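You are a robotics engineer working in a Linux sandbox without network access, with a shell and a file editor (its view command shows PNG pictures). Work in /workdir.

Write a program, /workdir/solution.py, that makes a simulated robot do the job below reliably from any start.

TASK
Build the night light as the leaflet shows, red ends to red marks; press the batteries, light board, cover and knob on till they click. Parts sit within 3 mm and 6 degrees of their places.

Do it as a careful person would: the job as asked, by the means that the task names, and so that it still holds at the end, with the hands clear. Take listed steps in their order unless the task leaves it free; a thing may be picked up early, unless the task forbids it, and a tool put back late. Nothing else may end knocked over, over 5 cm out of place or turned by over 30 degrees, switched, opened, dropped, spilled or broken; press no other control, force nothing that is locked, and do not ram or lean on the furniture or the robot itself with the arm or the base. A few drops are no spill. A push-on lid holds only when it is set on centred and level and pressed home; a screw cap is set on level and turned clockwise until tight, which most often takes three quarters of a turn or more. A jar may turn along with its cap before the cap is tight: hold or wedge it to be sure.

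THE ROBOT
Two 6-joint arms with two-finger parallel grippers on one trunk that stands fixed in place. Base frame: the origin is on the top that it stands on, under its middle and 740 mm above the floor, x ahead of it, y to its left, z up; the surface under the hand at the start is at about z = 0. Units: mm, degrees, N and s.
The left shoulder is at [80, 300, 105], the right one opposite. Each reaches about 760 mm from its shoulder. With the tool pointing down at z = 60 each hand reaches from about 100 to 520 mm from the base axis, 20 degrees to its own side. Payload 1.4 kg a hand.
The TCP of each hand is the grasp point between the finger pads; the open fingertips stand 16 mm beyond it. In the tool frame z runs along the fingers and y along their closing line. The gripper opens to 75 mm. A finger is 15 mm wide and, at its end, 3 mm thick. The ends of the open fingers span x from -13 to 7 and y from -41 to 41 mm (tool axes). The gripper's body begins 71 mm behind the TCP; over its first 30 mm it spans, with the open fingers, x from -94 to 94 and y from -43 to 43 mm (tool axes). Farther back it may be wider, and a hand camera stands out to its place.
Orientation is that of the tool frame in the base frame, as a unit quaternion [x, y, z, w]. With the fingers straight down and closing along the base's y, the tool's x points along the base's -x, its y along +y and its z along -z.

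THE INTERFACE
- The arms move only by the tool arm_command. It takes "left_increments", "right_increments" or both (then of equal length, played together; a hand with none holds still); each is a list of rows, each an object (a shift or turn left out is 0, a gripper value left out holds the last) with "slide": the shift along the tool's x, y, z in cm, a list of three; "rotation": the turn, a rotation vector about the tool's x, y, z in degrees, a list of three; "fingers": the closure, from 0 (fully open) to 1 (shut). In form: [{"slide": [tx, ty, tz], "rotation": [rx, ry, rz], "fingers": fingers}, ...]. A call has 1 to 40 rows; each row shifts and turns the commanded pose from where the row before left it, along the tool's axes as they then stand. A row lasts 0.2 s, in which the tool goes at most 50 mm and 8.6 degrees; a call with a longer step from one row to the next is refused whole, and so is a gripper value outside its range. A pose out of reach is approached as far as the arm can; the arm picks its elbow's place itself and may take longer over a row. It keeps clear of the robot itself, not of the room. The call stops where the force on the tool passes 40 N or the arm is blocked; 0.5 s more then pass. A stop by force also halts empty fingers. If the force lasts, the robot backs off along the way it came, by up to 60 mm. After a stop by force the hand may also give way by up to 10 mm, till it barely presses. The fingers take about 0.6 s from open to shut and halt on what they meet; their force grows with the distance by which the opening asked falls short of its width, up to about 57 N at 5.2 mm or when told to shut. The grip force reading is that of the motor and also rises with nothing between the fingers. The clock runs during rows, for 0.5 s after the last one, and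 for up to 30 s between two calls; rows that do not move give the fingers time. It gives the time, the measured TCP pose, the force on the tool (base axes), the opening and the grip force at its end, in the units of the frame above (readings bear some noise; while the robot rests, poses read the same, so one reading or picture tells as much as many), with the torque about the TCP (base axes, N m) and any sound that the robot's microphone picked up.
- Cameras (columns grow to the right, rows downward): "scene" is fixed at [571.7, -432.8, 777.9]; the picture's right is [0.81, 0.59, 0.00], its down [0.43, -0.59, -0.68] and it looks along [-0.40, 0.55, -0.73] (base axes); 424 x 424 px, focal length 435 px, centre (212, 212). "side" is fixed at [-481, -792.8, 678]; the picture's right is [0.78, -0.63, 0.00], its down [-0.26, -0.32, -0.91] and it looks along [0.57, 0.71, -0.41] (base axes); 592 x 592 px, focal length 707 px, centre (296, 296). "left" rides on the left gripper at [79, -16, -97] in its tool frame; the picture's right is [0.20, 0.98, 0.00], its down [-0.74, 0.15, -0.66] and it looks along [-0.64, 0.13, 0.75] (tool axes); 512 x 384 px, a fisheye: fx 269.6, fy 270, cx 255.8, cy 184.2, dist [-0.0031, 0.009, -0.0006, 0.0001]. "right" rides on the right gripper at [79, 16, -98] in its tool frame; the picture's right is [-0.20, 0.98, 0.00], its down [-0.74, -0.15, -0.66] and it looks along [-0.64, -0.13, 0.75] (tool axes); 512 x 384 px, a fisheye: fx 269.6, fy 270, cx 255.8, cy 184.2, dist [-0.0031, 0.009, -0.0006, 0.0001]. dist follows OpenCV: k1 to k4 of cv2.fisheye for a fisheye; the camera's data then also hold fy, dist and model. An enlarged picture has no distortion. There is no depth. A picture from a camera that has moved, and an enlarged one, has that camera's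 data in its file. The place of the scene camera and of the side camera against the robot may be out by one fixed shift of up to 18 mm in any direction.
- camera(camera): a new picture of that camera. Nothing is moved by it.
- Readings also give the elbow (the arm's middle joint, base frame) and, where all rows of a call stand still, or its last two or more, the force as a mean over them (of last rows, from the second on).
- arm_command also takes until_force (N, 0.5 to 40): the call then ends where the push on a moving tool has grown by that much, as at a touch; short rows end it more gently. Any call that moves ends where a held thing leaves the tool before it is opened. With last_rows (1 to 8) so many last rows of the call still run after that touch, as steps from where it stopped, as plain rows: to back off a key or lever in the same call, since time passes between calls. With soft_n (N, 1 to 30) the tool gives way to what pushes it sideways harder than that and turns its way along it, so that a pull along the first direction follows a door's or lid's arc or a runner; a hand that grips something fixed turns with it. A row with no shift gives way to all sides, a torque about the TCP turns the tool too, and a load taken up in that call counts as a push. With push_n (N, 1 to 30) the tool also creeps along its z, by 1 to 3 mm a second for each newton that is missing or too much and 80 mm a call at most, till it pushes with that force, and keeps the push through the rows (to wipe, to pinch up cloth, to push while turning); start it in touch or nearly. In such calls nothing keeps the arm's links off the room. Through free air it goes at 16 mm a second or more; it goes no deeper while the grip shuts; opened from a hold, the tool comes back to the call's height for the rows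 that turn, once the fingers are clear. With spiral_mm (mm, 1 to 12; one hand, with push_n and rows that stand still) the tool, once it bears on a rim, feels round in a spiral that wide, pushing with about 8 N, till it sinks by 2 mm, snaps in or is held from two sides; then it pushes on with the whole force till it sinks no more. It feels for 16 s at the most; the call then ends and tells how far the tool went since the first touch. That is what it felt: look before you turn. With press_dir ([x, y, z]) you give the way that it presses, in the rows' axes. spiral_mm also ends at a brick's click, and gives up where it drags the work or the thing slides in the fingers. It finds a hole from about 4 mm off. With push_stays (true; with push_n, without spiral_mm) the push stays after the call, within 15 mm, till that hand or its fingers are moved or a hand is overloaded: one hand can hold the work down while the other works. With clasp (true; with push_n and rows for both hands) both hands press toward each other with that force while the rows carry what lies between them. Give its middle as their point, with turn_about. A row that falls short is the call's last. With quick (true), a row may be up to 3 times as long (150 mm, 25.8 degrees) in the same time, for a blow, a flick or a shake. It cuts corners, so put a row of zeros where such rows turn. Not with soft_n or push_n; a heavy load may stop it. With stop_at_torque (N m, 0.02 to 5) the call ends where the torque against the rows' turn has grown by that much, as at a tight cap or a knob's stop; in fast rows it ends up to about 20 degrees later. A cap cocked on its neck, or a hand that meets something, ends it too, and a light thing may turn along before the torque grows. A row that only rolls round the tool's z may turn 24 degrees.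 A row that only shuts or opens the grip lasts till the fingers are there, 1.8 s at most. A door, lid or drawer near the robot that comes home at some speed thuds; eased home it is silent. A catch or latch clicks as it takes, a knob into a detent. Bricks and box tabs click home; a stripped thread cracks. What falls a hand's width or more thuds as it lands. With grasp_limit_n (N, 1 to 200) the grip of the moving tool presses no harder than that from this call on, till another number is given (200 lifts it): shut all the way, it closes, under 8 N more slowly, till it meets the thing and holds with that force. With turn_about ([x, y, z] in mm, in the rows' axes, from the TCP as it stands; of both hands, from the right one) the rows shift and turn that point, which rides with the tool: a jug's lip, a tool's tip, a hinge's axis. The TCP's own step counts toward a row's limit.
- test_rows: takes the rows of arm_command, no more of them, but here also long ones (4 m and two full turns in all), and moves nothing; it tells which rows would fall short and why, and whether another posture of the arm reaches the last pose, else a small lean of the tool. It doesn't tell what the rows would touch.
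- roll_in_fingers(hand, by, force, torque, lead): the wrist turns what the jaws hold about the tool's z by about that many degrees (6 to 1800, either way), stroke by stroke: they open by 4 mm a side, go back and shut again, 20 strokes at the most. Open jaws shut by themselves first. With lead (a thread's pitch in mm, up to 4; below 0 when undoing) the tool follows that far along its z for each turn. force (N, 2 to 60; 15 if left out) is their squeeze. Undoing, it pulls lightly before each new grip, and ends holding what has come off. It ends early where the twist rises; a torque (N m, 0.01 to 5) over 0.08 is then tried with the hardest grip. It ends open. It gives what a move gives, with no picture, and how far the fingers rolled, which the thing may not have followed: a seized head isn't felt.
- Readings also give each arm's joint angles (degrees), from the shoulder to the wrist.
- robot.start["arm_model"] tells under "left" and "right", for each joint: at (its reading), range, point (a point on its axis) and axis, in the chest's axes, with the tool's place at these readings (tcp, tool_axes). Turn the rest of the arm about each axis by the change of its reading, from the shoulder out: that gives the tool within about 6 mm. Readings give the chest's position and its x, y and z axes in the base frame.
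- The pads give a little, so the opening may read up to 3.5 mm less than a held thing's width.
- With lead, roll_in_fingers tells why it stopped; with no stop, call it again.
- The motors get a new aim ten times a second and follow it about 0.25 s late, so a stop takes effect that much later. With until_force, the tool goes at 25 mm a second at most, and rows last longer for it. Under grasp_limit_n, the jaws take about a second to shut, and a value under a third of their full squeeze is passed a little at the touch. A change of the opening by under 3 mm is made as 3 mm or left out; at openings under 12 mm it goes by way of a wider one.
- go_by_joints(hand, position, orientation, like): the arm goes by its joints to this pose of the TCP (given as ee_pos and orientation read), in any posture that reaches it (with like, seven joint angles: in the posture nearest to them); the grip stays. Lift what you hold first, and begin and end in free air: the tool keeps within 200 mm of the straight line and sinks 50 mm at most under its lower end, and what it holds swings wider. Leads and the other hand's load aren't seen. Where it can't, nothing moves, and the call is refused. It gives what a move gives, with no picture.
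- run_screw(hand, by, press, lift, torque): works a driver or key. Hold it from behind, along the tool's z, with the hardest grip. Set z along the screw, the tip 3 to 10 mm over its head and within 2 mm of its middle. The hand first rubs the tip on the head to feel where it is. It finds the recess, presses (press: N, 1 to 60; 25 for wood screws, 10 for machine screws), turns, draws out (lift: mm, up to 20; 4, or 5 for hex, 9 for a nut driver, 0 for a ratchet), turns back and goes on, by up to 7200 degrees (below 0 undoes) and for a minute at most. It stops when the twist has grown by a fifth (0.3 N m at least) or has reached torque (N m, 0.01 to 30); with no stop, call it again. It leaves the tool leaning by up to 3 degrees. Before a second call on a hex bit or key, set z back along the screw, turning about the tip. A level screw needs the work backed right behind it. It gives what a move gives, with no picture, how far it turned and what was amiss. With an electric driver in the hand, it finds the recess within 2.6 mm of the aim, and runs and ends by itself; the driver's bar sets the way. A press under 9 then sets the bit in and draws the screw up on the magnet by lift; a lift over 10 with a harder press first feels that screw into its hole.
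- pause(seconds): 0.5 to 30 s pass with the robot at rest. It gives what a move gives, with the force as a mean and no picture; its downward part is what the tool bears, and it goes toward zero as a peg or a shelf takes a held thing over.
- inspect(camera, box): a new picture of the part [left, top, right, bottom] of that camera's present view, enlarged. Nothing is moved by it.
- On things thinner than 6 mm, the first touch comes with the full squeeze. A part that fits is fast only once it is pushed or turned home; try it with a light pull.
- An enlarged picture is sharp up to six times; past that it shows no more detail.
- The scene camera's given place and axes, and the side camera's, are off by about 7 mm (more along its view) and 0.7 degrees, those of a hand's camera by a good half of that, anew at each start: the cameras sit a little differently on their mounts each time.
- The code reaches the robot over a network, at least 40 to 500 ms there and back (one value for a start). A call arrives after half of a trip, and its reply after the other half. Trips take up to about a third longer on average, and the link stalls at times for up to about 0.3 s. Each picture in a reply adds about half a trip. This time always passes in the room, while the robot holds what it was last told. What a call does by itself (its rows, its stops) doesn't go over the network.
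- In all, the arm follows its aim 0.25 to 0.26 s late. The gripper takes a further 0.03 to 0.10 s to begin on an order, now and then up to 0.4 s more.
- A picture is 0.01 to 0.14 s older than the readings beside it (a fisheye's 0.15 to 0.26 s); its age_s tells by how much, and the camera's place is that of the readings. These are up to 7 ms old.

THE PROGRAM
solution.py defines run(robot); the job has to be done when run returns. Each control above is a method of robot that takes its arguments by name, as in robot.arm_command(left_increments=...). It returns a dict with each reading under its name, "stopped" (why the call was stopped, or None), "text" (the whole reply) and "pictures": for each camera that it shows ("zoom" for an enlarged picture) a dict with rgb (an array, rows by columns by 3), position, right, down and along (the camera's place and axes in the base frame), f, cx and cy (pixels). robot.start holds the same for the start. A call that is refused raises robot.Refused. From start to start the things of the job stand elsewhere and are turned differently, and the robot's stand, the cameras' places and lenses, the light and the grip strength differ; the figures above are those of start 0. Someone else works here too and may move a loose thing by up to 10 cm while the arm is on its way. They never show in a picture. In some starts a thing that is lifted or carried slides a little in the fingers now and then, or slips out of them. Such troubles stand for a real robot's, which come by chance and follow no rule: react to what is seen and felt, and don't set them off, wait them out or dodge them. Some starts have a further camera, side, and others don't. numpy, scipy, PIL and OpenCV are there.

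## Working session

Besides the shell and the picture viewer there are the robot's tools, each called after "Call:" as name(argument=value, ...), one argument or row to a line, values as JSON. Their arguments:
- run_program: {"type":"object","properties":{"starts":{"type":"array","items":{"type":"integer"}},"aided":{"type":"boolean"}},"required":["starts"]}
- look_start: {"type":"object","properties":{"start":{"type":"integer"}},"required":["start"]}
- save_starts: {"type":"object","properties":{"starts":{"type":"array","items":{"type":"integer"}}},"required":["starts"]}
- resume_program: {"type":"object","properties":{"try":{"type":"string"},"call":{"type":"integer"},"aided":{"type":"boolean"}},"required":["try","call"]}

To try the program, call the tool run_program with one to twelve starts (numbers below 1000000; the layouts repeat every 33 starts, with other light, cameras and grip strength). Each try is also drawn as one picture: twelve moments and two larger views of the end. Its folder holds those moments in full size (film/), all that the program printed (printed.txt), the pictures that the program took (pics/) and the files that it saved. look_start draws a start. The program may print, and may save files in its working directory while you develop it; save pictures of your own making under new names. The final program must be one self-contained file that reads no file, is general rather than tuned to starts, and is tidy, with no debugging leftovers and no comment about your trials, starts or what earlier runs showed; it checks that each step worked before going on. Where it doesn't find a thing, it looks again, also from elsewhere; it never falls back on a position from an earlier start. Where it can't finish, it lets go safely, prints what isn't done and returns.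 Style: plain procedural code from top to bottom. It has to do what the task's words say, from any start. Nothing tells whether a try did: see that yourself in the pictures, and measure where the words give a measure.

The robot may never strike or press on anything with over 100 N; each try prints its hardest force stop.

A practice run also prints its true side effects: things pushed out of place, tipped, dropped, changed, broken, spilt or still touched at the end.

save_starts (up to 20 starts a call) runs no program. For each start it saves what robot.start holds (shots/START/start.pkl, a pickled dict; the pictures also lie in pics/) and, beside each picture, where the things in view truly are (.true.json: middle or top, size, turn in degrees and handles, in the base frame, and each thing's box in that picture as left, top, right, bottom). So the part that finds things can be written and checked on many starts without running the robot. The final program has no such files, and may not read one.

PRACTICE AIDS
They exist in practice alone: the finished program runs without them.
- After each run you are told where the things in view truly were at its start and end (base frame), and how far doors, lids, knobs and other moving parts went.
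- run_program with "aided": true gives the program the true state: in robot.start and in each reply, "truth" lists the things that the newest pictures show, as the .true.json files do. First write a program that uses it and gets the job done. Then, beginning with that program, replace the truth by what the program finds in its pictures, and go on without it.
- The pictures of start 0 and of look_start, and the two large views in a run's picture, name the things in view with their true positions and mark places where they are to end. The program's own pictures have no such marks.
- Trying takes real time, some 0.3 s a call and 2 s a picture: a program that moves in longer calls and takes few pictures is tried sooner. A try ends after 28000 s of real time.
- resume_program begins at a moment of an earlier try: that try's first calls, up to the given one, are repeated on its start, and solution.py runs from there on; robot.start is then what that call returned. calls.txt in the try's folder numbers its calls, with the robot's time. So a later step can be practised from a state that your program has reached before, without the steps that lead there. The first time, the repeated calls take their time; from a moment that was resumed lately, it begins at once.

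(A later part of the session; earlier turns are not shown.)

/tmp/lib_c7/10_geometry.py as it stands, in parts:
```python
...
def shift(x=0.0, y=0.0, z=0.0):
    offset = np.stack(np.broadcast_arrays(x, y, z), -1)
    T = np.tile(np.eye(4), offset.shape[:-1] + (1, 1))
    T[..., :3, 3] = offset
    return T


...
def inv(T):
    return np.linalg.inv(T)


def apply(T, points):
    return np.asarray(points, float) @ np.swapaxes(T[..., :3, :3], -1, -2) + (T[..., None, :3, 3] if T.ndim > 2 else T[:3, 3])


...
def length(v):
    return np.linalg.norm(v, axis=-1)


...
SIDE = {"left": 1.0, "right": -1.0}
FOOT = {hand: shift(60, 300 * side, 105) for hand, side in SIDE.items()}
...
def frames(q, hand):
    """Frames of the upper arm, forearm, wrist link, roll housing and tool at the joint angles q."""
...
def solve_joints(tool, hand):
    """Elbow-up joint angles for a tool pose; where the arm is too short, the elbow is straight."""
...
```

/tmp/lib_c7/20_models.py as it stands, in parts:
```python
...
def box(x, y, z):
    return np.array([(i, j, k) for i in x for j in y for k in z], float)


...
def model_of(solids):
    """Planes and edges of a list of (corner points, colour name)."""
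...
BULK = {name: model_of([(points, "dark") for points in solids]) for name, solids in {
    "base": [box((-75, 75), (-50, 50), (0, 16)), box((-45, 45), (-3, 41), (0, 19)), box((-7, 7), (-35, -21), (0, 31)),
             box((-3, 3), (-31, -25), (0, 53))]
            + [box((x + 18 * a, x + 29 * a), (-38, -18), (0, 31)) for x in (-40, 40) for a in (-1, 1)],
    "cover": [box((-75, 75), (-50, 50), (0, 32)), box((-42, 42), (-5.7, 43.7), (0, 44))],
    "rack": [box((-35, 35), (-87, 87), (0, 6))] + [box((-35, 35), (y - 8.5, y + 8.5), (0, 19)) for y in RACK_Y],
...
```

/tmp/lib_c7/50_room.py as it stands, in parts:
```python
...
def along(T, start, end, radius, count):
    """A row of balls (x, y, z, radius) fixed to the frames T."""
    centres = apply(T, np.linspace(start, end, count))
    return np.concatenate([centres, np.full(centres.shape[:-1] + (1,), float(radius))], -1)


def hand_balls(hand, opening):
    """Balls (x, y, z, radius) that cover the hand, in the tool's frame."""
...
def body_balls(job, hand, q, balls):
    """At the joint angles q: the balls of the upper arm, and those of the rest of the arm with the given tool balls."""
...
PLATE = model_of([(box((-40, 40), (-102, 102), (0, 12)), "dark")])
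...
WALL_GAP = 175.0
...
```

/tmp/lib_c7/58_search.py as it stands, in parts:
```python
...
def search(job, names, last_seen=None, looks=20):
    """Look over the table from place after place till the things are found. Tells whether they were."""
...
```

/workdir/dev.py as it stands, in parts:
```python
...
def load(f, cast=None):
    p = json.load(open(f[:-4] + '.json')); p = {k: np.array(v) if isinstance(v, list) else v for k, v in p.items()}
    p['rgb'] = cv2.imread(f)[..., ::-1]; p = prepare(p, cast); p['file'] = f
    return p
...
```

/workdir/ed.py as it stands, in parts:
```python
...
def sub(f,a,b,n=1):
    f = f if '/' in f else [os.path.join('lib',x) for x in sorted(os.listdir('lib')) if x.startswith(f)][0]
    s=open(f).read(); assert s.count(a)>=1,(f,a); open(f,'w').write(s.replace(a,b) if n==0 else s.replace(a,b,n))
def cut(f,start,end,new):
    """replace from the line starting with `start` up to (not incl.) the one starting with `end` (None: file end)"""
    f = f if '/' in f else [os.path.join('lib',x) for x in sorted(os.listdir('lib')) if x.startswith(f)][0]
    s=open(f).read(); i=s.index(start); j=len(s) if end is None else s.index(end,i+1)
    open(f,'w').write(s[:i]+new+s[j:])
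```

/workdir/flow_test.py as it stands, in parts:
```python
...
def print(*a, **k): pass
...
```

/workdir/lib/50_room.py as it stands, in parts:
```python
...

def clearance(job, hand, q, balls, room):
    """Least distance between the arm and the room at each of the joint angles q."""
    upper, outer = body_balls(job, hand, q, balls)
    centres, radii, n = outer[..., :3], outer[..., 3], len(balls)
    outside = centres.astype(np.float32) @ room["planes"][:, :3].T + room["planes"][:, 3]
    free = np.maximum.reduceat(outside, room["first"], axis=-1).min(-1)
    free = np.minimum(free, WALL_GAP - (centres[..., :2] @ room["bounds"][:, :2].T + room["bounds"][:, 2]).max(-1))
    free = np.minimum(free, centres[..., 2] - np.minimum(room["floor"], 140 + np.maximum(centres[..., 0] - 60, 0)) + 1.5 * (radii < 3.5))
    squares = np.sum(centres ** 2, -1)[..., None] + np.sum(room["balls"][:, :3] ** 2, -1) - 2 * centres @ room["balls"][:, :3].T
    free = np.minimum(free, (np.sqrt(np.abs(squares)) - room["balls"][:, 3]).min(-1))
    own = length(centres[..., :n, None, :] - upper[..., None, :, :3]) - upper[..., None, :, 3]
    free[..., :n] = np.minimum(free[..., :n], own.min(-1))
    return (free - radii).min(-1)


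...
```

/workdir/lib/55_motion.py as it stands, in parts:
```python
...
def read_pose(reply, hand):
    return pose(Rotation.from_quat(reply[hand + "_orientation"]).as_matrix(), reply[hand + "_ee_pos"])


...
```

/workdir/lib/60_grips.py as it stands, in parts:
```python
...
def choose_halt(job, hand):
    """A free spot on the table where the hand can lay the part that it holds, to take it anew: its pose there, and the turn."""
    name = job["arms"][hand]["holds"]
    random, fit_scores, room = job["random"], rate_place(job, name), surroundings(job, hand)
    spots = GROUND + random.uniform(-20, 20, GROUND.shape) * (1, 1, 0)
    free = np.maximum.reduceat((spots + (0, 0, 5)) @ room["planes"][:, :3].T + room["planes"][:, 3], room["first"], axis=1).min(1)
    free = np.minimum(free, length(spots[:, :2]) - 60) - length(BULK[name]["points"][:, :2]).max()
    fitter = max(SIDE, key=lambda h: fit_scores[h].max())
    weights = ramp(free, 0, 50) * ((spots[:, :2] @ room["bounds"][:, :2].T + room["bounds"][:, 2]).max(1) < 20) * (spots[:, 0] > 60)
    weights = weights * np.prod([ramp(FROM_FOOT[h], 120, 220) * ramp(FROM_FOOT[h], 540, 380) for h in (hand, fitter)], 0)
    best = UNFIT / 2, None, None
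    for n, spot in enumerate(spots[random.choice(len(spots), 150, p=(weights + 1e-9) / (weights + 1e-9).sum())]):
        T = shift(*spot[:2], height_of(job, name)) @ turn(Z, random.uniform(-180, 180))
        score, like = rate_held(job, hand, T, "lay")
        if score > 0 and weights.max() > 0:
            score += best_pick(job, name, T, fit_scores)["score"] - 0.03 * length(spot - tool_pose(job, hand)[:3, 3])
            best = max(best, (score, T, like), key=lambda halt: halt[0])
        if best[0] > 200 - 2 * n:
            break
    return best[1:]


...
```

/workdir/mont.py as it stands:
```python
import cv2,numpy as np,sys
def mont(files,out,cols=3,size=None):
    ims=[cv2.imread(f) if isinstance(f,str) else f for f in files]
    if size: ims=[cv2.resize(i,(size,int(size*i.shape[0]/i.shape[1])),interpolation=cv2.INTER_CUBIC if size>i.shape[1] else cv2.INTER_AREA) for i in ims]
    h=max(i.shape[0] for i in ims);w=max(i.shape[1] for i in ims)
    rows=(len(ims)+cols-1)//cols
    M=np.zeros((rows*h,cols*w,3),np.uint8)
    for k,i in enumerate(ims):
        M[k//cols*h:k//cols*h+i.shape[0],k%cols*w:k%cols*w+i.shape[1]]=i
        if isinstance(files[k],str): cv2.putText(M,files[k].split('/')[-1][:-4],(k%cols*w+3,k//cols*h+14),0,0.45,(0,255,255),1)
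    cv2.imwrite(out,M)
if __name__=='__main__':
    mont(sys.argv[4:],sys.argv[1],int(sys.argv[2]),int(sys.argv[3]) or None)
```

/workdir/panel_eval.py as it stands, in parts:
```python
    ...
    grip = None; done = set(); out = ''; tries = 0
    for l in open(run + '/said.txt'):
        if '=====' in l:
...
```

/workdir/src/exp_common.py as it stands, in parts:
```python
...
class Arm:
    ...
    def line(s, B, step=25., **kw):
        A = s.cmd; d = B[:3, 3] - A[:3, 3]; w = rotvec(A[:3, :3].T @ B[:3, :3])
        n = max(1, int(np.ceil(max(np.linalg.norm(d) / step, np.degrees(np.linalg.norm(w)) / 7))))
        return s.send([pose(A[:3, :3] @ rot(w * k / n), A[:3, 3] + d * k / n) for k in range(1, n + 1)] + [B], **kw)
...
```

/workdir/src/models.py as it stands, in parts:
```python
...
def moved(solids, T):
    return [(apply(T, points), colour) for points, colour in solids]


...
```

```bash
cd /workdir; cat > body_fit.py <<'E'
from lib import *
import re, collections
D = pickle.load(open('runs/022_start0/body.pkl','rb'))
why = collections.Counter(); S = []
for hand, op, P, txt in D:
    m = re.search(r'\(row (\d+): ([^;]*);', txt)
    why[m[2] if m else txt[:30]] += 1
    if m and "robot's body" in m[2] and int(m[1]) > 13: S.append((hand, op, P[int(m[1]) - 2], P[int(m[1]) - 1]))
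    elif not m: S.append((hand, op, P[-1], None))
print(why, len(S))
job = {'state': np.zeros(200)}
parts = {'low': along(np.eye(4), (0, 0, 20), (0, 0, 60), 58, 2), 'pole': along(np.eye(4), (-15, 0, 80), (-165, 0, 600), 36, 14), 'feet': np.vstack([along(FOOT[h], (0, 0, -80), (0, 0, -20), 50, 3) for h in SIDE])}
def free_of(hand, op, T):
    _, o = body_balls(job, hand, solve_joints(T, hand), hand_balls(hand, op))
    r = {k: (length(o[:, None, :3] - b[:, :3]) - o[:, 3:] - b[:, 3]).min(1) for k, b in parts.items()}
    r['plate'] = np.min([((o[:, :3] @ (PLATE['planes'] @ inv(FOOT[h] @ shift(z=-105)))[:, :3].T + (PLATE['planes'] @ inv(FOOT[h] @ shift(z=-105)))[:, 3]).max(1)) - o[:, 3] for h in SIDE], 0)
    return r
if __name__ == '__main__':
    rows = collections.defaultdict(list)
    for hand, op, good, bad in S:
        r = free_of(hand, op, good); k = min(r, key=lambda k: r[k].min()); i = r[k].argmin()
        kind = 'finger' if i < 48 else 'body' if i < 56 else 'cam' if i < 59 else 'arm'
        own = (good[1, 3] > 0) == (hand == 'left')
        rows[k, kind, own if k in ('feet', 'plate') else '', op if kind == 'finger' else 0, bad is not None].append(r[k].min())
    for k in sorted(rows, key=str): print(k, len(rows[k]), np.percentile(rows[k], [0, 10, 50, 90, 100]).round())
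E
python3 body_fit.py
```

```text
Counter({"the arm would meet the robot's body": 722, 'every row is in reach': 237, 'the arm would meet the other arm': 41}) 958
('feet', 'body', np.True_, 0, True) 38 [ 0.  7. 12. 21. 31.]
('feet', 'cam', np.False_, 0, True) 1 [-1. -1. -1. -1. -1.]
('feet', 'cam', np.True_, 0, False) 4 [-1.  0.  4.  4.  4.]
('feet', 'cam', np.True_, 0, True) 235 [-12.   4.  15.  31.  44.]
('feet', 'finger', np.False_, 20, True) 2 [28. 29. 34. 38. 39.]
('feet', 'finger', np.False_, 75, True) 6 [11. 11. 29. 35. 39.]
('feet', 'finger', np.True_, 20, True) 42 [ 3. 12. 20. 29. 45.]
('feet', 'finger', np.True_, 75, True) 80 [-12.  12.  18.  26.  51.]
('low', 'arm', '', 0, False) 1 [3. 3. 3. 3. 3.]
('low', 'body', '', 0, False) 18 [-27. -18.  -4.   2.   4.]
('low', 'body', '', 0, True) 11 [-28. -26. -19. -14. -10.]
('low', 'cam', '', 0, False) 67 [-36. -22.  -7.   1.   5.]
('low', 'cam', '', 0, True) 46 [-32. -25. -18.  -5.  26.]
('low', 'finger', '', 20, False) 40 [-21. -16.  -7.   2.   4.]
('low', 'finger', '', 20, True) 61 [-22. -20. -14.  -5.  34.]
('low', 'finger', '', 75, False) 62 [-22. -13.  -3.   3.   5.]
('low', 'finger', '', 75, True) 66 [-25. -19. -12.  -5.  21.]
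('plate', 'body', np.False_, 0, True) 1 [7. 7. 7. 7. 7.]
('plate', 'cam', np.False_, 0, True) 3 [-2.  3. 23. 25. 26.]
('plate', 'cam', np.True_, 0, False) 2 [-27. -26. -22. -18. -17.]
('plate', 'cam', np.True_, 0, True) 10 [-4. -4. 12. 34. 36.]
('plate', 'finger', np.False_, 20, True) 4 [10. 10. 15. 26. 29.]
('plate', 'finger', np.False_, 75, True) 9 [ 2.  3. 14. 29. 48.]
('plate', 'finger', np.True_, 20, True) 20 [-1.  9. 20. 28. 43.]
('plate', 'finger', np.True_, 75, False) 1 [-6. -6. -6. -6. -6.]
('plate', 'finger', np.True_, 75, True) 25 [-7.  3. 15. 33. 40.]
('pole', 'arm', '', 0, False) 12 [-17. -14.  -3.   2.   3.]
('pole', 'arm', '', 0, True) 18 [-26. -18.  -4.  14.  27.]
('pole', 'body', '', 0, False) 4 [-23. -20.  -7.   1.   3.]
('pole', 'body', '', 0, True) 11 [-20. -15.  -8.  -6.   1.]
('pole', 'cam', '', 0, False) 16 [-21. -18.  -6.   2.   4.]
('pole', 'cam', '', 0, True) 9 [-18. -15. -10.  -8.  -6.]
('pole', 'finger', '', 20, False) 5 [-8. -8. -1.  1.  2.]
('pole', 'finger', '', 20, True) 7 [-13. -10.  -6.  -5.  -5.]
('pole', 'finger', '', 75, False) 5 [-6. -3.  4.  4.  5.]
('pole', 'finger', '', 75, True) 16 [-23. -18.  -4.   3.   9.]
```

```bash
cd /workdir; cat > t.py <<'E'
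from body_fit import *
from scipy.optimize import minimize
rows = []
for hand, op, good, bad in S:
    r = free_of(hand, op, good); k = min(r, key=lambda k: r[k].min())
    if k in ('feet', 'plate') or (bad is not None and r[k].min() > 5):
        h = 'left' if good[1, 3] > 0 else 'right'
        B = [body_balls(job, hand, solve_joints(T, hand), hand_balls(hand, op))[1][:59] for T in (good, bad if bad is not None else good)]
        for b in B: b[:, :2] -= FOOT[h][:2, 3]
        rows.append((B[0], B[1], bad is not None))
G = np.array([r[0] for r in rows]); Bd = np.array([r[1] for r in rows]); isbad = np.array([r[2] for r in rows])
def dist(p, B):
    x0, x1, b, h0, r, h1, cx = p
    a = np.radians(np.arange(0, 360, 30) + 15)
    pts = np.vstack([box((x0, x1), (-b, b), (0, h0)), np.c_[cx + r * np.cos(a), r * np.sin(a), 0 * a + h1]])
    E = ConvexHull(pts).equations
    return ((B[..., :3] @ E[:, :3].T + E[:, 3]).max(-1) - B[..., 3]).min(-1)
def cost(p):
    g, b = dist(p, G), dist(p, Bd)
    return np.sum(np.minimum(np.abs((g + b)[isbad] / 2), 15)) + np.sum(np.maximum(-g[~isbad], 0))
best = min((minimize(cost, np.array([-45, 45, 110, 20, 50, 100, 0]) + np.random.default_rng(k).normal(0, 8, 7), method='Nelder-Mead', options={'maxiter': 1500}) for k in range(4)), key=lambda r: r.fun)
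p = best.x; g, b = dist(p, G), dist(p, Bd)
print(p, best.fun / len(rows), np.percentile(((g + b) / 2)[isbad], [0, 2, 10, 25, 50, 75, 90, 98, 100]))
# closest point cloud
E = []
for k in np.flatnonzero(isbad):
    d = np.array([dist(p, G[k][None, i:i + 1])[0] for i in range(59)]) if False else None
im = np.full((520, 1000, 3), 255, np.uint8)
for B in G:
    for x, y, z, r in B:
        if r < 12:
            if abs(x) < 35: cv2.circle(im, (int(330 + 2 * y), int(480 - 2 * z)), 1, (0, 0, 200), -1)
        elif abs(x) < 25: cv2.circle(im, (int(330 + 2 * y), int(480 - 2 * z)), int(2 * r), (200, 150, 150), 1)
        if r < 12 and abs(y) < 30 and abs(x) < 85: cv2.circle(im, (int(830 + 2 * x), int(480 - 2 * z)), 1, (0, 0, 200), -1)
        elif r >= 12 and abs(y) < 25 and abs(x) < 110: cv2.circle(im, (int(830 + 2 * x), int(480 - 2 * z)), int(2 * r), (200, 150, 150), 1)
for k in range(-150, 151, 50): cv2.line(im, (330 + 2 * k, 480), (330 + 2 * k, 490), (0, 0, 0))
for k in range(0, 201, 50): cv2.line(im, (325, 480 - 2 * k), (335, 480 - 2 * k), (0, 0, 0)); cv2.line(im, (825, 480 - 2 * k), (835, 480 - 2 * k), (0, 0, 0))
cv2.imwrite('v/a.png', im)
E
rm -f v/*.png; python3 t.py
```

```text
Counter({"the arm would meet the robot's body": 722, 'every row is in reach': 237, 'the arm would meet the other arm': 41}) 958
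[-89.62  32.11 107.99  31.95  27.75 153.66  15.13] 6.627060145714389 [-38.41 -19.59 -10.5   -5.13   0.46   6.04  13.07  21.21  68.08]
```

View /workdir/v/a.png

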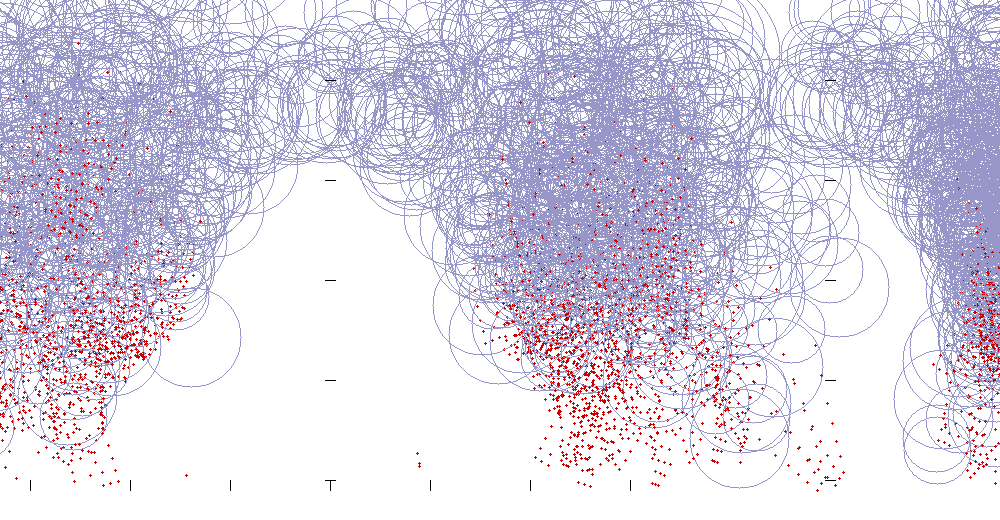

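```bash
cd /workdir; cat > t.py <<'E'
from body_fit import *
from scipy.optimize import minimize
rows = []
for hand, op, good, bad in S:
    r = free_of(hand, op, good); k = min(r, key=lambda k: r[k].min())
    if min(r['low'].min(), r['pole'].min()) > 3 or bad is None:
        h = 'left' if good[1, 3] > 0 else 'right'
        B = [body_balls(job, hand, solve_joints(T, hand), hand_balls(hand, op))[1][:59] for T in (good, bad if bad is not None else good)]
        for b in B: b[:, :2] -= FOOT[h][:2, 3]
        rows.append((B[0], B[1], bad is not None, h == hand, good, solve_joints(good, hand)))
G = np.array([r[0] for r in rows]); Bd = np.array([r[1] for r in rows]); isbad = np.array([r[2] for r in rows]); own = np.array([r[3] for r in rows])
kind = np.array([0] * 48 + [1] * 8 + [2] * 3)
def dists(p, B):
    x0, x1, b, h0, u0, u1, w, h1, m1, m2 = p
    pts = np.vstack([box((x0, x1), (-b, b), (0, h0)), box((u0, u1), (-w, w), (h1,))])
    E = ConvexHull(pts).equations
    return (B[..., :3] @ E[:, :3].T + E[:, 3]).max(-1) - B[..., 3] - np.array([0, m1, m2])[kind]
def cost(p):
    g, b = dists(p, G).min(-1), dists(p, Bd).min(-1)
    return np.sum(np.minimum(np.abs((g + b)[isbad] / 2), 15)) + np.sum(np.minimum(np.maximum(-g[~isbad], 0), 15))
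best = min((minimize(cost, np.array([-45, 45, 115, 25, -45, 45, 50, 120, 0, 0]) + np.random.default_rng(k).normal(0, 6, 10), method='Powell') for k in range(4)), key=lambda r: r.fun)
p = best.x; g, b = dists(p, G), dists(p, Bd); m = (g.min(-1) + b.min(-1)) / 2
print(p, best.fun / isbad.sum())
for k in range(3):
    for o in (True, False):
        s = isbad & (kind[g.argmin(-1)] == k) & (own == o)
        if s.any(): print(k, o, s.sum(), np.percentile(m[s], [0, 2, 10, 25, 50, 75, 90, 98, 100]).round())
print('free', np.sort(g.min(-1)[~isbad])[:8])
for k in np.argsort(-m * isbad)[:14]: print(m[k].round(), g[k].argmin(), G[k][g[k].argmin()], rows[k][5].round(), own[k])
E
python3 t.py
```

```text
Counter({"the arm would meet the robot's body": 722, 'every row is in reach': 237, 'the arm would meet the other arm': 41}) 958
[-27.4   28.34 108.51  36.57 -27.17  49.7   11.52 161.38  -5.49  -4.11] 6.738338442477121
0 True 160 [-15. -12.  -9.  -5.   0.   6.  16.  24.  65.]
0 False 28 [-19. -13.  -4.  -1.   1.   4.  10.  12.  12.]
1 True 42 [-11. -11.  -7.  -5.  -0.   6.  11.  14.  14.]
2 True 256 [-24. -18. -12.  -5.   0.   7.  14.  22.  98.]
2 False 4 [-25. -24. -18.  -7.   0.   2.   3.   3.   3.]
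free [-18.73 -16.86 -15.46  -6.66  -4.04  -1.87  -0.01   2.74]
98.0 56 [ -95.84 -193.46  122.41   25.  ] [-105.  -17.  127.   53.  -45.  -63.] True
95.0 56 [ -77.44 -201.81  107.27   25.  ] [-99. -21. 136.  28. -35. -41.] True
65.0 4 [-41.98 159.06  82.44   2.  ] [107. -15. 123.  71.  15.  80.] True
37.0 7 [ -65.28 -116.31   87.93    2.5 ] [-112.  -11.  123.   80.   -7.  -98.] True
33.0 5 [77.09 -7.66 79.52  2.  ] [ -7.  -9. 129.  83.   0.  -9.] True
24.0 5 [ -4.07 102.71  89.7    2.  ] [ 86. -28. 129.  79.  10.   6.] True
23.0 56 [86.19 -2.59 89.15 25.  ] [-20. -48. 152.  35.  21.  31.] True
22.0 47 [82.13 24.45 92.08 17.  ] [ -6. -38. 148.  59. -23. -65.] True
22.0 56 [87.02  4.02 98.67 25.  ] [ 25. -58. 153.  35. -16. -17.] True
22.0 46 [ 83.67  -6.11 101.53  17.  ] [  4. -33. 144.  65.  20.  79.] True
22.0 56 [ 30.84  63.88 166.74  25.  ] [ 21. -13. 138.  64. -13.  23.] True
22.0 56 [ 18.11 -40.21 197.25  25.  ] [-16. -22. 134.  75.   5. -20.] True
22.0 56 [-12.91  49.99 184.75  25.  ] [-98. -67. 131.  78.   5.   0.] True
22.0 56 [86.51  1.52 94.9  25.  ] [ 28. -56. 155.  31.   2. -10.] True
```

```bash
cd /workdir
grep -H -E "SETBACK|MOVED" runs/01[4-8]_*/said.txt | grep -v 017_ | sed 's/runs\///; s/\/said.txt//' | cut -c1-110 | awk '{k=$1; $1=""; a[k]=a[k]} {print k,$0}' | sed -E 's/SETBACK //; s/the //g' | awk -F: '{if($1!=p)printf "\n%s:",$1; p=$1; printf "%s;",$2}' | cut -c1-420
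```

```text
015_start48:[51  88s] first battery slipped out of fingers;[176  311s] cover slipped out of fingers;
016_start33:[124  264s] right hand found no way;
016_start36:[179  388s] cover slipped out of fingers;
016_start37:[680  1108s] cover is not where it was;
016_start38:[299  566s] MOVED? cover 30.199946158930477;[309  580s] MOVED? cover 108.78629021332698;[338  619s] MOVED? cover 46.56360018887354;
016_start39:[78  171s] second battery is not where it was;
016_start42:[71  142s] second battery is not where it was;[100  213s] second battery is not where it was;[295  600s] hill slipped out of fingers;
016_start43:[97  209s] second battery slipped out of fingers;
016_start44:[172  344s] knob is not where it was;
016_start46:[99  185s] base has moved;[180  330s] MOVED? base 36.38451089462864;
018_start47:[173  317s] knob has moved;[183  336s] left hand found no way;
018_start49:[318  593s] fingers missed sun;
018_start50:[317  627s] MOVED? cover 67.715767405733;[327  640s] MOVED? cover 47.440974551801034;[339  662s] MOVED? rack 54.51560734582738;[342  664s] MOVED? rack 204.49436243651712;[369  707s] MOVED? rack 31.01482459848918;[397  765s] hill is not seen at its place;[428  826s] MOVED? rack 32.82609680860243;
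018_start51:[71  151s] second battery slipped out of fingers;[117  250s] MOVED? board 528.1685229455439;[119  256s] MOVED? board 296.55202742500313;[119  256s] board is not where it was;
018_start53:[98  190s] base has moved;
018_start54:[253  520s] MOVED? rack 46.29016435632173;[292  595s] sun is not seen at its place;[309  644s] sun is not where it was;
018_start55:[175  303s] knob is not where it was;[192  332s] fingers missed knob;[212  376s] fingers missed knob;[219  394s] knob has moved;[230  418s] fingers missed knob;[243  436s] fingers missed knob;[258  464s] fingers missed knob;[286  525s] knob is not where it was;
018_start56:[45  88s] MOVED? first battery 37.88845252946665;[47  92s] first battery has moved;[252  490s] MOVED? rack 45.12560148747349;
018_start57:[123  197s] board is not where it was;[797  1226s] fingers missed sun;[929  1439s] fingers missed sun;
018_start58:[100  206s] second battery is not where it was;
018_start62:[61  120s] MOVED? first battery 35.929916329391155;[312  562s] MOVED? rack 30.56673798417769;
```

```bash
cd /workdir; cat lib/20_models.py
```

```text
# ---------------------------------------------------------------- shapes made of convex solids

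# name: log(R/G), log(B/G) and log brightness against the grey table, and the spread of the hue in degrees
COLOURS = {
    "table": (0, 0, 0, 0), "dark": (0, 0, -1.2, 0), "white": (0, 0, 0.3, 0), "metal": (0, 0, -0.1, 0),
    "shade": (0, 0, -1.0, 0), "red": (0.9, -0.05, -0.7, 16), "orange": (0.55, -0.55, -0.4, 22),
    "wood": (0.16, -0.40, -0.1, 16), "yellow": (0.17, -0.8, -0.1, 14), "brown": (0.33, -0.30, -0.9, 14),
    "green": (-0.6, -0.6, -0.7, 14), "cell": (-0.5, -0.28, -0.8, 16), "blue": (-0.45, 0.52, -0.5, 20),
    "purple": (0.38, 0.62, -0.7, 22), "paper": (0, 0, 0.2, 0)}
NAMES = list(COLOURS)
TONES = np.array(list(COLOURS.values()), float)
CHROMA = np.exp(TONES[:, :3] @ [[2, -1, -1], [-1, -1, 2], [3, 3, 3]] / 3) @ (np.eye(3) - 1 / 3)


def box(x, y, z):
    return np.array([(i, j, k) for i in x for j in y for k in z], float)


def drum(x, y, z, radius, sides=24):
    """An upright cylinder."""
    a = np.arange(sides) * 2 * np.pi / sides
    return np.array([(x + radius * np.cos(t), y + radius * np.sin(t), k) for k in z for t in a])


def patch(x, y, z):
    """A printed mark on a level face."""
    return box(x, y, (z, z + 0.05))


def model_of(solids):
    """Planes and edges of a list of (corner points, colour name)."""
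    planes, first, ends, normals, owner, count = [], [], [], [], [], 0
    for n, (points, _) in enumerate(solids):
        hull = ConvexHull(points)
        eq = hull.equations
        face = (np.abs(eq[:, None] - eq[None]).max(-1) < 1e-6).argmax(1)
        first.append(sum(map(len, planes)))
        planes.append(eq[np.unique(face)])
        for i, beside in enumerate(hull.neighbors):
            for k, j in enumerate(beside):
                if i < j and face[i] != face[j]:
                    ends.append(count + np.delete(hull.simplices[i], k))
                    normals.append((eq[i, :3], eq[j, :3]))
                    owner.append(n)
        count += len(points)
    return {"points": np.vstack([p for p, _ in solids]), "planes": np.vstack(planes).astype(np.float32),
            "first": np.array(first), "ends": np.array(ends), "normals": np.array(normals), "owner": np.array(owner),
            "colour": np.array([NAMES.index(c) for _, c in solids])}


# ---------------------------------------------------------------- the kit

PANELS = {"wave": "blue", "hill": "green", "mountain": "purple", "sun": "orange"}
BATTERIES = ("first battery", "second battery")
SLOT_Y, RACK_Y, TAB = (2.5, 13.5, 24.5, 35.5), (-69, -23, 23, 69), 14.0
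SHEET = shift(y=-96.5) @ turn(X, 62)


def base_solids():
    solids = [(box((-75, 75), (-50, 50), (0, 10)), "wood"),
              (np.vstack([box((-71.6, 71.6), (-46.6, 46.6), (10, 13)), box((-68.6, 68.6), (-43.6, 43.6), (16,))]), "dark"),
              (patch((-56.2, -48), (2.9, 35.1), 16), "red"), (drum(0, -28, (16, 30), 7.4, 12), "dark"),
              (drum(0, -28, (30, 30.5), 7.4, 12), "metal"), (drum(0, -28, (30.5, 53), 3, 12), "metal")]
    for side in (-1, 1):
        x = 40.1 * side
        solids += [(patch((-37.2, -26.9), (19 + 2.9 * side, 19 + 9.1 * side), 16), "yellow"),
                   (patch((x - 25.2, x - 16), (-11.7, -9.5), 16), "white"),
                   (patch((x + 16.1, x + 23.5), (-10, -7.3), 16), "red"), (patch((x + 18.5, x + 21.1), (-12.3, -4.9), 16), "red"),
                   (box((x + 25.8, x + 28.5), (-33.9, -22.1), (16, 30.7)), "red"),
                   (box((x - 25.8, x - 28.5), (-33.9, -22.1), (16, 30.7)), "metal"),
                   (box((-44.5, 44.5), (19 + 19 * side, 19 + 22.3 * side), (16, 19)), "dark"),
                   (box((41 * side, 44.5 * side), (0, 38), (16, 19)), "dark")]
        solids += [(box((x + 18 * a, x + 24 * a), (-28 + 7.6 * b, -28 + 10 * b), (16, 26)), "dark")
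                   for a in (-1, 1) for b in (-1, 1)]
    return solids


def cover_solids():
    slots = [(patch((-30.5, 30.5), (y - 2.45, y + 2.45), 43.2), "shade") for y in SLOT_Y]
    return [(box((-75, 75), (-50, 50), (0, 31.8)), "wood"), (box((-42, 42), (-5.7, 43.7), (31.8, 43.2)), "wood"),
            (drum(0, -28, (31.8, 31.85), 4.55, 12), "shade")] + slots


def board_solids():
    diodes = [(patch((x - 1.8, x + 1.8), (y - 1.85, y + 1.85), 14.3), "yellow")
              for x in -21 + 10.41 * np.arange(6) for y in (-7.77, 7.77)]
    return [(box((-40, 40), (-18, 18), (0, 14.25)), "white"), (patch((-37.8, -28.6), (-16.2, 16.2), 14.3), "red")] + diodes


def battery_solids():
    return [(drum(0, 0, ends, 7.1)[:, [2, 0, 1]], colour) for ends, colour in (((-25, 10.35), "cell"), ((10.35, 24.25), "red"))]


def knob_solids():
    return [(np.vstack([drum(0, 0, (0, 15), 10.9), drum(0, 0, (17,), 9.4)]), "dark")]


def panel_top(name, x):
    """Height of a panel's upper edge over the foot of its tab."""
    x = np.abs(x)
    if name == "wave":
        return 45 + 4 * np.cos(2 * np.pi * x / 30)
    if name == "hill":
        return 64 - 9 * np.cos(2 * np.pi * x / 70)
    if name == "mountain":
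        return np.interp(x, (0, 22, 38, 60), (100, 78, 90, 70))
    return np.where(x <= 42, 86 + np.sqrt(np.maximum(42 ** 2 - x ** 2, 0)), 80)


def slab(outline):
    return np.array([(x, y, z) for x, z in outline for y in (-2, 2)], float)


def panel_solids(name):
    if name == "sun":
        arc = np.linspace(0, np.pi, 19)
        pieces = [box((-60, 60), (-2, 2), (TAB, 80)), slab([(42, 70), *zip(42 * np.cos(arc), 86 + 42 * np.sin(arc)), (-42, 70)])]
    else:
        x = {"wave": np.linspace(-60, 60, 25), "hill": np.linspace(-60, 60, 19), "mountain": (-60, -38, -22, 0, 22, 38, 60)}[name]
        pieces = [slab([(a, TAB), (b, TAB), (a, panel_top(name, a)), (b, panel_top(name, b))]) for a, b in zip(x, x[1:])]
    return [(piece, PANELS[name]) for piece in [box((-30, 30), (-2, 2), (0, TAB))] + pieces]


def rack_solids():
    walls = [(box((-35, 35), (y + 2.5 * side, y + 8.5 * side), (6, 19)), "brown") for y in RACK_Y for side in (-1, 1)]
    return [(box((-35, 35), (-87, 87), (0, 6)), "brown")] + walls


def rest_solids():
    return [(box((-32, 32), (-40, 40), (0, 3)), "brown")]


def leaflet_solids():
    return [(apply(SHEET, box((-210, 210), (0, 297), (-3, 0))), "paper")]


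def hand_solids(opening):
    """The fingers and the gripper's body in the tool's frame."""
    sections = ((15.5, -4.7, 6.1, 0.1, 2.95), (2, -16.6, 6.15, 0, 5.25), (-13, -30.35, 6.55, 0.9, 7.9),
                (-46, -60.3, 6.2, 2.9, 22.05), (-58, -76.3, 6.2, 3.9, 26.5))
    solids = [(box((-94, 8), (-70, 70), (-92, -58)), "dark")]
    for side in (-1, 1):
        rings = [box((x0, x1), (side * (opening / 2 + y0), side * (opening / 2 + y1)), (z,)) for z, x0, x1, y0, y1 in sections]
        solids += [(np.vstack(pair), "dark") for pair in zip(rings, rings[1:])]
    return solids


SOLIDS = {"leaflet": leaflet_solids(), "base": base_solids(), "cover": cover_solids(), "rack": rack_solids(), "rest": rest_solids(),
          "board": board_solids(), **{name: battery_solids() for name in BATTERIES}, "knob": knob_solids(),
          **{name: panel_solids(name) for name in PANELS}}
MODELS = {name: model_of(solids) for name, solids in SOLIDS.items()}
PLAIN_COVER = model_of(SOLIDS["cover"][:-len(SLOT_Y)])

# Plainer shapes, to keep clear of.
BULK = {name: model_of([(points, "dark") for points in solids]) for name, solids in {
    "base": [box((-75, 75), (-50, 50), (0, 16)), box((-45, 45), (-3, 41), (0, 19)), box((-7, 7), (-35, -21), (0, 31)),
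             box((-3, 3), (-31, -25), (0, 53))]
            + [box((x + 18 * a, x + 29 * a), (-38, -18), (0, 31)) for x in (-40, 40) for a in (-1, 1)],
    "cover": [box((-75, 75), (-50, 50), (0, 32)), box((-42, 42), (-5.7, 43.7), (0, 44))],
    "rack": [box((-35, 35), (-87, 87), (0, 6))] + [box((-35, 35), (y - 8.5, y + 8.5), (0, 19)) for y in RACK_Y],
    "board": [box((-40, 40), (-18, 18), (0, 14.3))],
    **{name: [drum(0, 0, (-25, 25), 7.3, 12)[:, [2, 0, 1]]] for name in BATTERIES}, "knob": [drum(0, 0, (0, 17), 11.2, 12)],
    "rest": [box((-32, 32), (-40, 40), (0, 3))] + [box((8 * a, 24 * a), (-32, 32), (0, 13)) for a in (-1, 1)],
    "leaflet": [np.vstack([box((-218, 218), (-105, 105), (0,)), box((-218, 218), (32, 55), (272,))])],
    "wave": [box((-60, 60), (-2, 2), (0, 49))], "hill": [box((-60, 60), (-2, 2), (0, 73))],
    "mountain": [slab([(-60, 0), (60, 0), (60, 70), (38, 90), (0, 100), (-38, 90), (-60, 70)])],
    "sun": [box((-60, 60), (-2, 2), (0, 80)), drum(0, 86, (-2, 2), 43, 12)[:, [0, 2, 1]]]}.items()}

# In the order of the leaflet: what each part goes onto, and its place there.
PLACES = {"first battery": ("base", shift(-40.1, -28, 27.5)), "second battery": ("base", shift(40.1, -28, 27.5)),
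          "board": ("base", shift(0, 19, 16)), "cover": ("base", shift(0, 0, 10)), "knob": ("cover", shift(0, -28, 33)),
          **{name: ("cover", shift(0, y, 30)) for name, y in zip(PANELS, SLOT_Y)}}
RACKED = {name: ("rack", shift(0, y, 6)) for name, y in zip(PANELS, RACK_Y)}
```

```bash
cd /workdir; cp -r lib /tmp/lib_c8; cat > t.py <<'E'
from ed import *
cut('50', 'def clearance(', 'PLATE = ', '''def outside(shape, points):
    """About how far the points are from a shape; below zero inside it."""
    heights = points.astype(np.float32) @ shape["planes"][:, :3].T + shape["planes"][:, 3]
    return np.maximum.reduceat(heights, shape["first"], axis=-1).min(-1)


def clearance(job, hand, q, balls, room):
    """Least distance between the arm and the room at each of the joint angles q.

    Height over the table counts for less up to where the small things end, as one of them may have been moved."""
    upper, outer = body_balls(job, hand, q, balls)
    centres, radii, n = outer[..., :3], outer[..., 3], len(balls)
    free = np.minimum(outside(room, centres), WALL_GAP - (centres[..., :2] @ room["bounds"][:, :2].T + room["bounds"][:, 2]).max(-1))
    free = np.minimum(free, centres[..., 2] - np.minimum(room["floor"], 140 + np.maximum(centres[..., 0] - 60, 0)) + 1.5 * (radii < 3.5))
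    squares = np.sum(centres ** 2, -1)[..., None] + np.sum(room["balls"][:, :3] ** 2, -1) - 2 * centres @ room["balls"][:, :3].T
    free = np.minimum(free, (np.sqrt(np.abs(squares)) - room["balls"][:, 3]).min(-1))
    own = length(centres[..., :n, None, :] - upper[..., None, :, :3]) - upper[..., None, :, 3]
    free[..., :n] = np.minimum(free[..., :n], own.min(-1))
    as_read = apply(frames(q, hand)[-1], balls[:BALLS_A_HAND, :3])
    barred = (outside(BARRED, as_read) - balls[:BALLS_A_HAND, 3]).min(-1)
    height = np.interp((centres[..., 2] - radii).min(-1), (12, 67, 1000), (12, 24, 957))
    return np.minimum((free - radii).min(-1), np.minimum(barred, height))


''')
E
sed -n 1,30p ed.py; grep -n "balls\[30:\]\|)\[30:\]\|\[36:\]" lib/*.py | cut -c1-170
```

```text
import os
os.chdir('/workdir')
def sub(f,a,b,n=1):
    f = f if '/' in f else [os.path.join('lib',x) for x in sorted(os.listdir('lib')) if x.startswith(f)][0]
    s=open(f).read(); assert s.count(a)>=1,(f,a); open(f,'w').write(s.replace(a,b) if n==0 else s.replace(a,b,n))
def cut(f,start,end,new):
    """replace from the line starting with `start` up to (not incl.) the one starting with `end` (None: file end)"""
    f = f if '/' in f else [os.path.join('lib',x) for x in sorted(os.listdir('lib')) if x.startswith(f)][0]
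    s=open(f).read(); i=s.index(start); j=len(s) if end is None else s.index(end,i+1)
    open(f,'w').write(s[:i]+new+s[j:])
lib/50_room.py:40:        q, balls, berth = PARKED[other] if parked else q, hand_balls(other, 75)[36:], 16
lib/60_grips.py:95:            free, wide = (clearance(job, hand, q[:, fit], some, room).min(0) for some in (balls, balls[30:]))
lib/70_handling.py:221:        free = clearance(job, hand, q, hand_balls(hand, arm["opening"])[30:], surroundings(job, hand))
```

```bash
cd /workdir; cat > t.py <<'E'
from ed import *
cut('50', 'def clearance(', 'OTHER = ', '''def outside(shape, points):
    """About how far the points are from a shape; below zero inside it."""
    heights = points.astype(np.float32) @ shape["planes"][:, :3].T + shape["planes"][:, 3]
    return np.maximum.reduceat(heights, shape["first"], axis=-1).min(-1)


def beyond_ground(room, points):
    """How far the points lie outside the part of the table that is known to be open."""
    return (points[..., :2] @ room["bounds"][:, :2].T + room["bounds"][:, 2]).max(-1)


def clearance(job, hand, q, balls, room):
    """Least distance between the arm and the room at each of the joint angles q.

    Height over the table counts for less up to where the small things end, as one of them may have been moved."""
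    upper, outer = body_balls(job, hand, q, balls)
    centres, radii, n = outer[..., :3], outer[..., 3], len(balls)
    free = np.minimum(outside(room, centres), WALL_GAP - beyond_ground(room, centres))
    floor = np.minimum(room["floor"], 140 + np.maximum(centres[..., 0] - 60, 0))
    free = np.minimum(free, centres[..., 2] - floor + 1.5 * (radii < 3.5))
    squares = np.sum(centres ** 2, -1)[..., None] + np.sum(room["balls"][:, :3] ** 2, -1) - 2 * centres @ room["balls"][:, :3].T
    free = np.minimum(free, (np.sqrt(np.abs(squares)) - room["balls"][:, 3]).min(-1))
    own = (length(centres[..., :n, None, :] - upper[..., None, :, :3]) - upper[..., None, :, 3]).min(-1)
    free[..., :n] = np.minimum(free[..., :n], np.minimum(own, outside(BARRED, apply(frames(q, hand)[-1], balls[:, :3]))))
    height = np.interp((centres[..., 2] - radii).min(-1), (12, 67, 1000), (12, 24, 957))
    return np.minimum((free - radii).min(-1), height)


PLATE = model_of([(box((-40, 40), (-102, 102), (0, 12)), "dark")])
# Round each arm's foot there is a tent into which the robot lets no hand, going by its readings.
TENT = np.vstack([box((-33, 34), (-114, 114), (-105, -64)), box((-33, 55), (-17, 17), (62,))])
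BARRED = model_of([(apply(FOOT[hand], TENT), "dark") for hand in SIDE])
''')
sub('60', '''    free = np.maximum.reduceat((spots + (0, 0, 5)) @ room["planes"][:, :3].T + room["planes"][:, 3], room["first"], axis=1).min(1)
    free = np.minimum(free, length(spots[:, :2]) - 60) - length(BULK[name]["points"][:, :2]).max()
''', '''    free = np.minimum(outside(room, spots + (0, 0, 5)), length(spots[:, :2]) - 60) - length(BULK[name]["points"][:, :2]).max()
''')
sub('60', '''((spots[:, :2] @ room["bounds"][:, :2].T + room["bounds"][:, 2]).max(1) < 20)''', '(beyond_ground(room, spots) < 20)')
E
python3 t.py; cat > t.py <<'E'
from body_fit import *
m = np.array([(outside(BARRED, apply(g if b is None else b, hand_balls(h, op)[:, :3])) - hand_balls(h, op)[:, 3]).min() for h, op, g, b in S if b is not None and min(free_of(h, op, g)[k].min() for k in ('low', 'pole')) > 3])
print('at first blocked', np.percentile(m, [2, 10, 50, 80, 90, 95, 98]))
for run in sorted(glob.glob('runs/01[5-8]_*')):
    L = pickle.load(open(run+'/log.pkl','rb')); o = []
    for n,(name,kw,r,_) in enumerate(L['log']):
        if name == 'arm_command':
            hand = 'left' if 'left_increments' in kw else 'right'
            B = hand_balls(hand, r[hand + '_opening'])
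            o.append(((outside(BARRED, apply(read_pose(r, hand), B[:, :3])) - B[:, 3]).min(), n, 'meet' in r['text']))
    if min(o)[0] < 15: print(run, min(o), [(round(a), n) for a, n, b in o if b][:12])
E
python3 t.py
```

```text
Counter({"the arm would meet the robot's body": 722, 'every row is in reach': 237, 'the arm would meet the other arm': 41}) 958
at first blocked [-29.04 -21.37 -10.43  -2.33   2.54   7.95  11.9 ]
runs/015_start35 (np.float64(-1.0300750732421875), 115, False) []
runs/016_start33 (np.float64(-12.245964050292969), 137, False) []
runs/016_start39 (np.float64(14.988998413085938), 91, False) []
runs/016_start41 (np.float64(9.850616455078125), 424, False) []
runs/016_start43 (np.float64(9.754505157470703), 81, False) []
runs/016_start45 (np.float64(11.200130462646484), 61, False) []
runs/016_start46 (np.float64(10.544570922851562), 384, False) []
runs/018_start49 (np.float64(7.8325958251953125), 104, False) []
runs/018_start52 (np.float64(-2.19537353515625), 108, False) []
runs/018_start53 (np.float64(5.780036926269531), 55, False) [(13, 52)]
runs/018_start55 (np.float64(1.0888671875), 210, False) [(12, 182), (14, 185), (14, 187), (17, 201), (10, 207), (2, 208), (8, 225), (8, 226), (9, 253), (3, 269)]
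runs/018_start56 (np.float64(6.055870056152344), 114, False) []
runs/018_start58 (np.float64(-11.782684326171875), 140, False) []
```

```bash
cd /workdir; cat > t.py <<'E'
from body_fit import *
from scipy.optimize import minimize
sel = [s for s in S if s[3] is None or min(free_of(*s[:3])[k].min() for k in ('low', 'pole')) > 3]
isbad = np.array([s[3] is not None for s in sel])
def poses(k):
    out = []
    for s in sel:
        T = s[k] if s[k] is not None else s[2]
        out.append(shift(*-FOOT['left' if T[1, 3] > 0 else 'right'][:2, 3]) @ T)
    return np.array(out)
G, B = poses(2), poses(3)
M = (G + B) / 2
kind = np.array([0] * 48 + [1] * 8 + [2] * 3)
def seg(P, a, b):
    a, b = np.array(a, float), np.array(b, float); t = np.clip((P - a) @ (b - a) / ((b - a) @ (b - a)), 0, 1)
    return length(P - a - t[..., None] * (b - a))
for mode in ('actual', 'open', 'shut'):
  HB = np.array([hand_balls(s[0], {'actual': s[1], 'open': 75, 'shut': 0}[mode]) for s in sel])
  C = np.einsum('nij,nkj->nki', M[:, :3, :3], HB[..., :3]) + M[:, None, :3, 3]
  for form in ('caps', 'tent'):
    def dists(p):
        if form == 'caps':
            d = np.minimum(seg(C, (p[0], -p[1], p[2]), (p[0], p[1], p[2])) - p[3], seg(C, (p[4], 0, 0), (p[5], 0, p[6])) - p[7])
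        else:
            E = ConvexHull(np.vstack([box(p[:2], (-p[2], p[2]), (0, p[3])), box(p[4:6], (-p[6], p[6]), (p[7],))])).equations
            d = (C @ E[:, :3].T + E[:, 3]).max(-1)
        return d - HB[..., 3] - np.r_[0, p[8:10]][kind]
    def cost(p):
        g = dists(p).min(-1)
        return np.sum(np.minimum(np.abs(g[isbad]), 15)) + np.sum(np.minimum(np.maximum(-g[~isbad], 0), 15))
    x0 = np.array([0, 70, 10, 50, 0, 10, 100, 60, 0, 0] if form == 'caps' else [-45, 45, 115, 25, -45, 45, 50, 120, 0, 0], float)
    best = min((minimize(cost, x0 + np.random.default_rng(k).normal(0, 6, 10), method='Powell') for k in range(3)), key=lambda r: r.fun)
    print(mode, form, best.x.round(), '%.2f' % (best.fun / isbad.sum()), np.percentile(dists(best.x).min(-1)[isbad], [2, 10, 50, 90, 98]).round())
E
python3 t.py
```

```text
Counter({"the arm would meet the robot's body": 722, 'every row is in reach': 237, 'the arm would meet the other arm': 41}) 958
actual caps [  5.  78.  36.  36. -31.  -1. 105.  62.  -6.  -8.] 4.83 [-13.  -8.   0.   8.  20.]
actual tent [-25.  28. 109.  36. -24.  49.  10. 160.  -5.  -3.] 6.74 [-17. -10.   0.  14.  22.]
open caps [ 21.  89.  43.  17. -64.   1. 107.  58.  -5.  -6.] 6.53 [-28. -16.  -0.   9.  23.]
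open tent [-1023.  -896.    49.    -3.     8.     8.   110.   133.   -20.   -16.] 5.78 [-14. -10.  -1.   8.  21.]
shut caps [  2.  78.  27.  48.   7.   1. 109.  68. -15. -17.] 7.11 [-15.  -8.   2.  23.  28.]
shut tent [-37.  56. 123.  20. -38.  66.  31. 182. -17. -26.] 7.80 [-21. -14.   0.  15.  26.]
```

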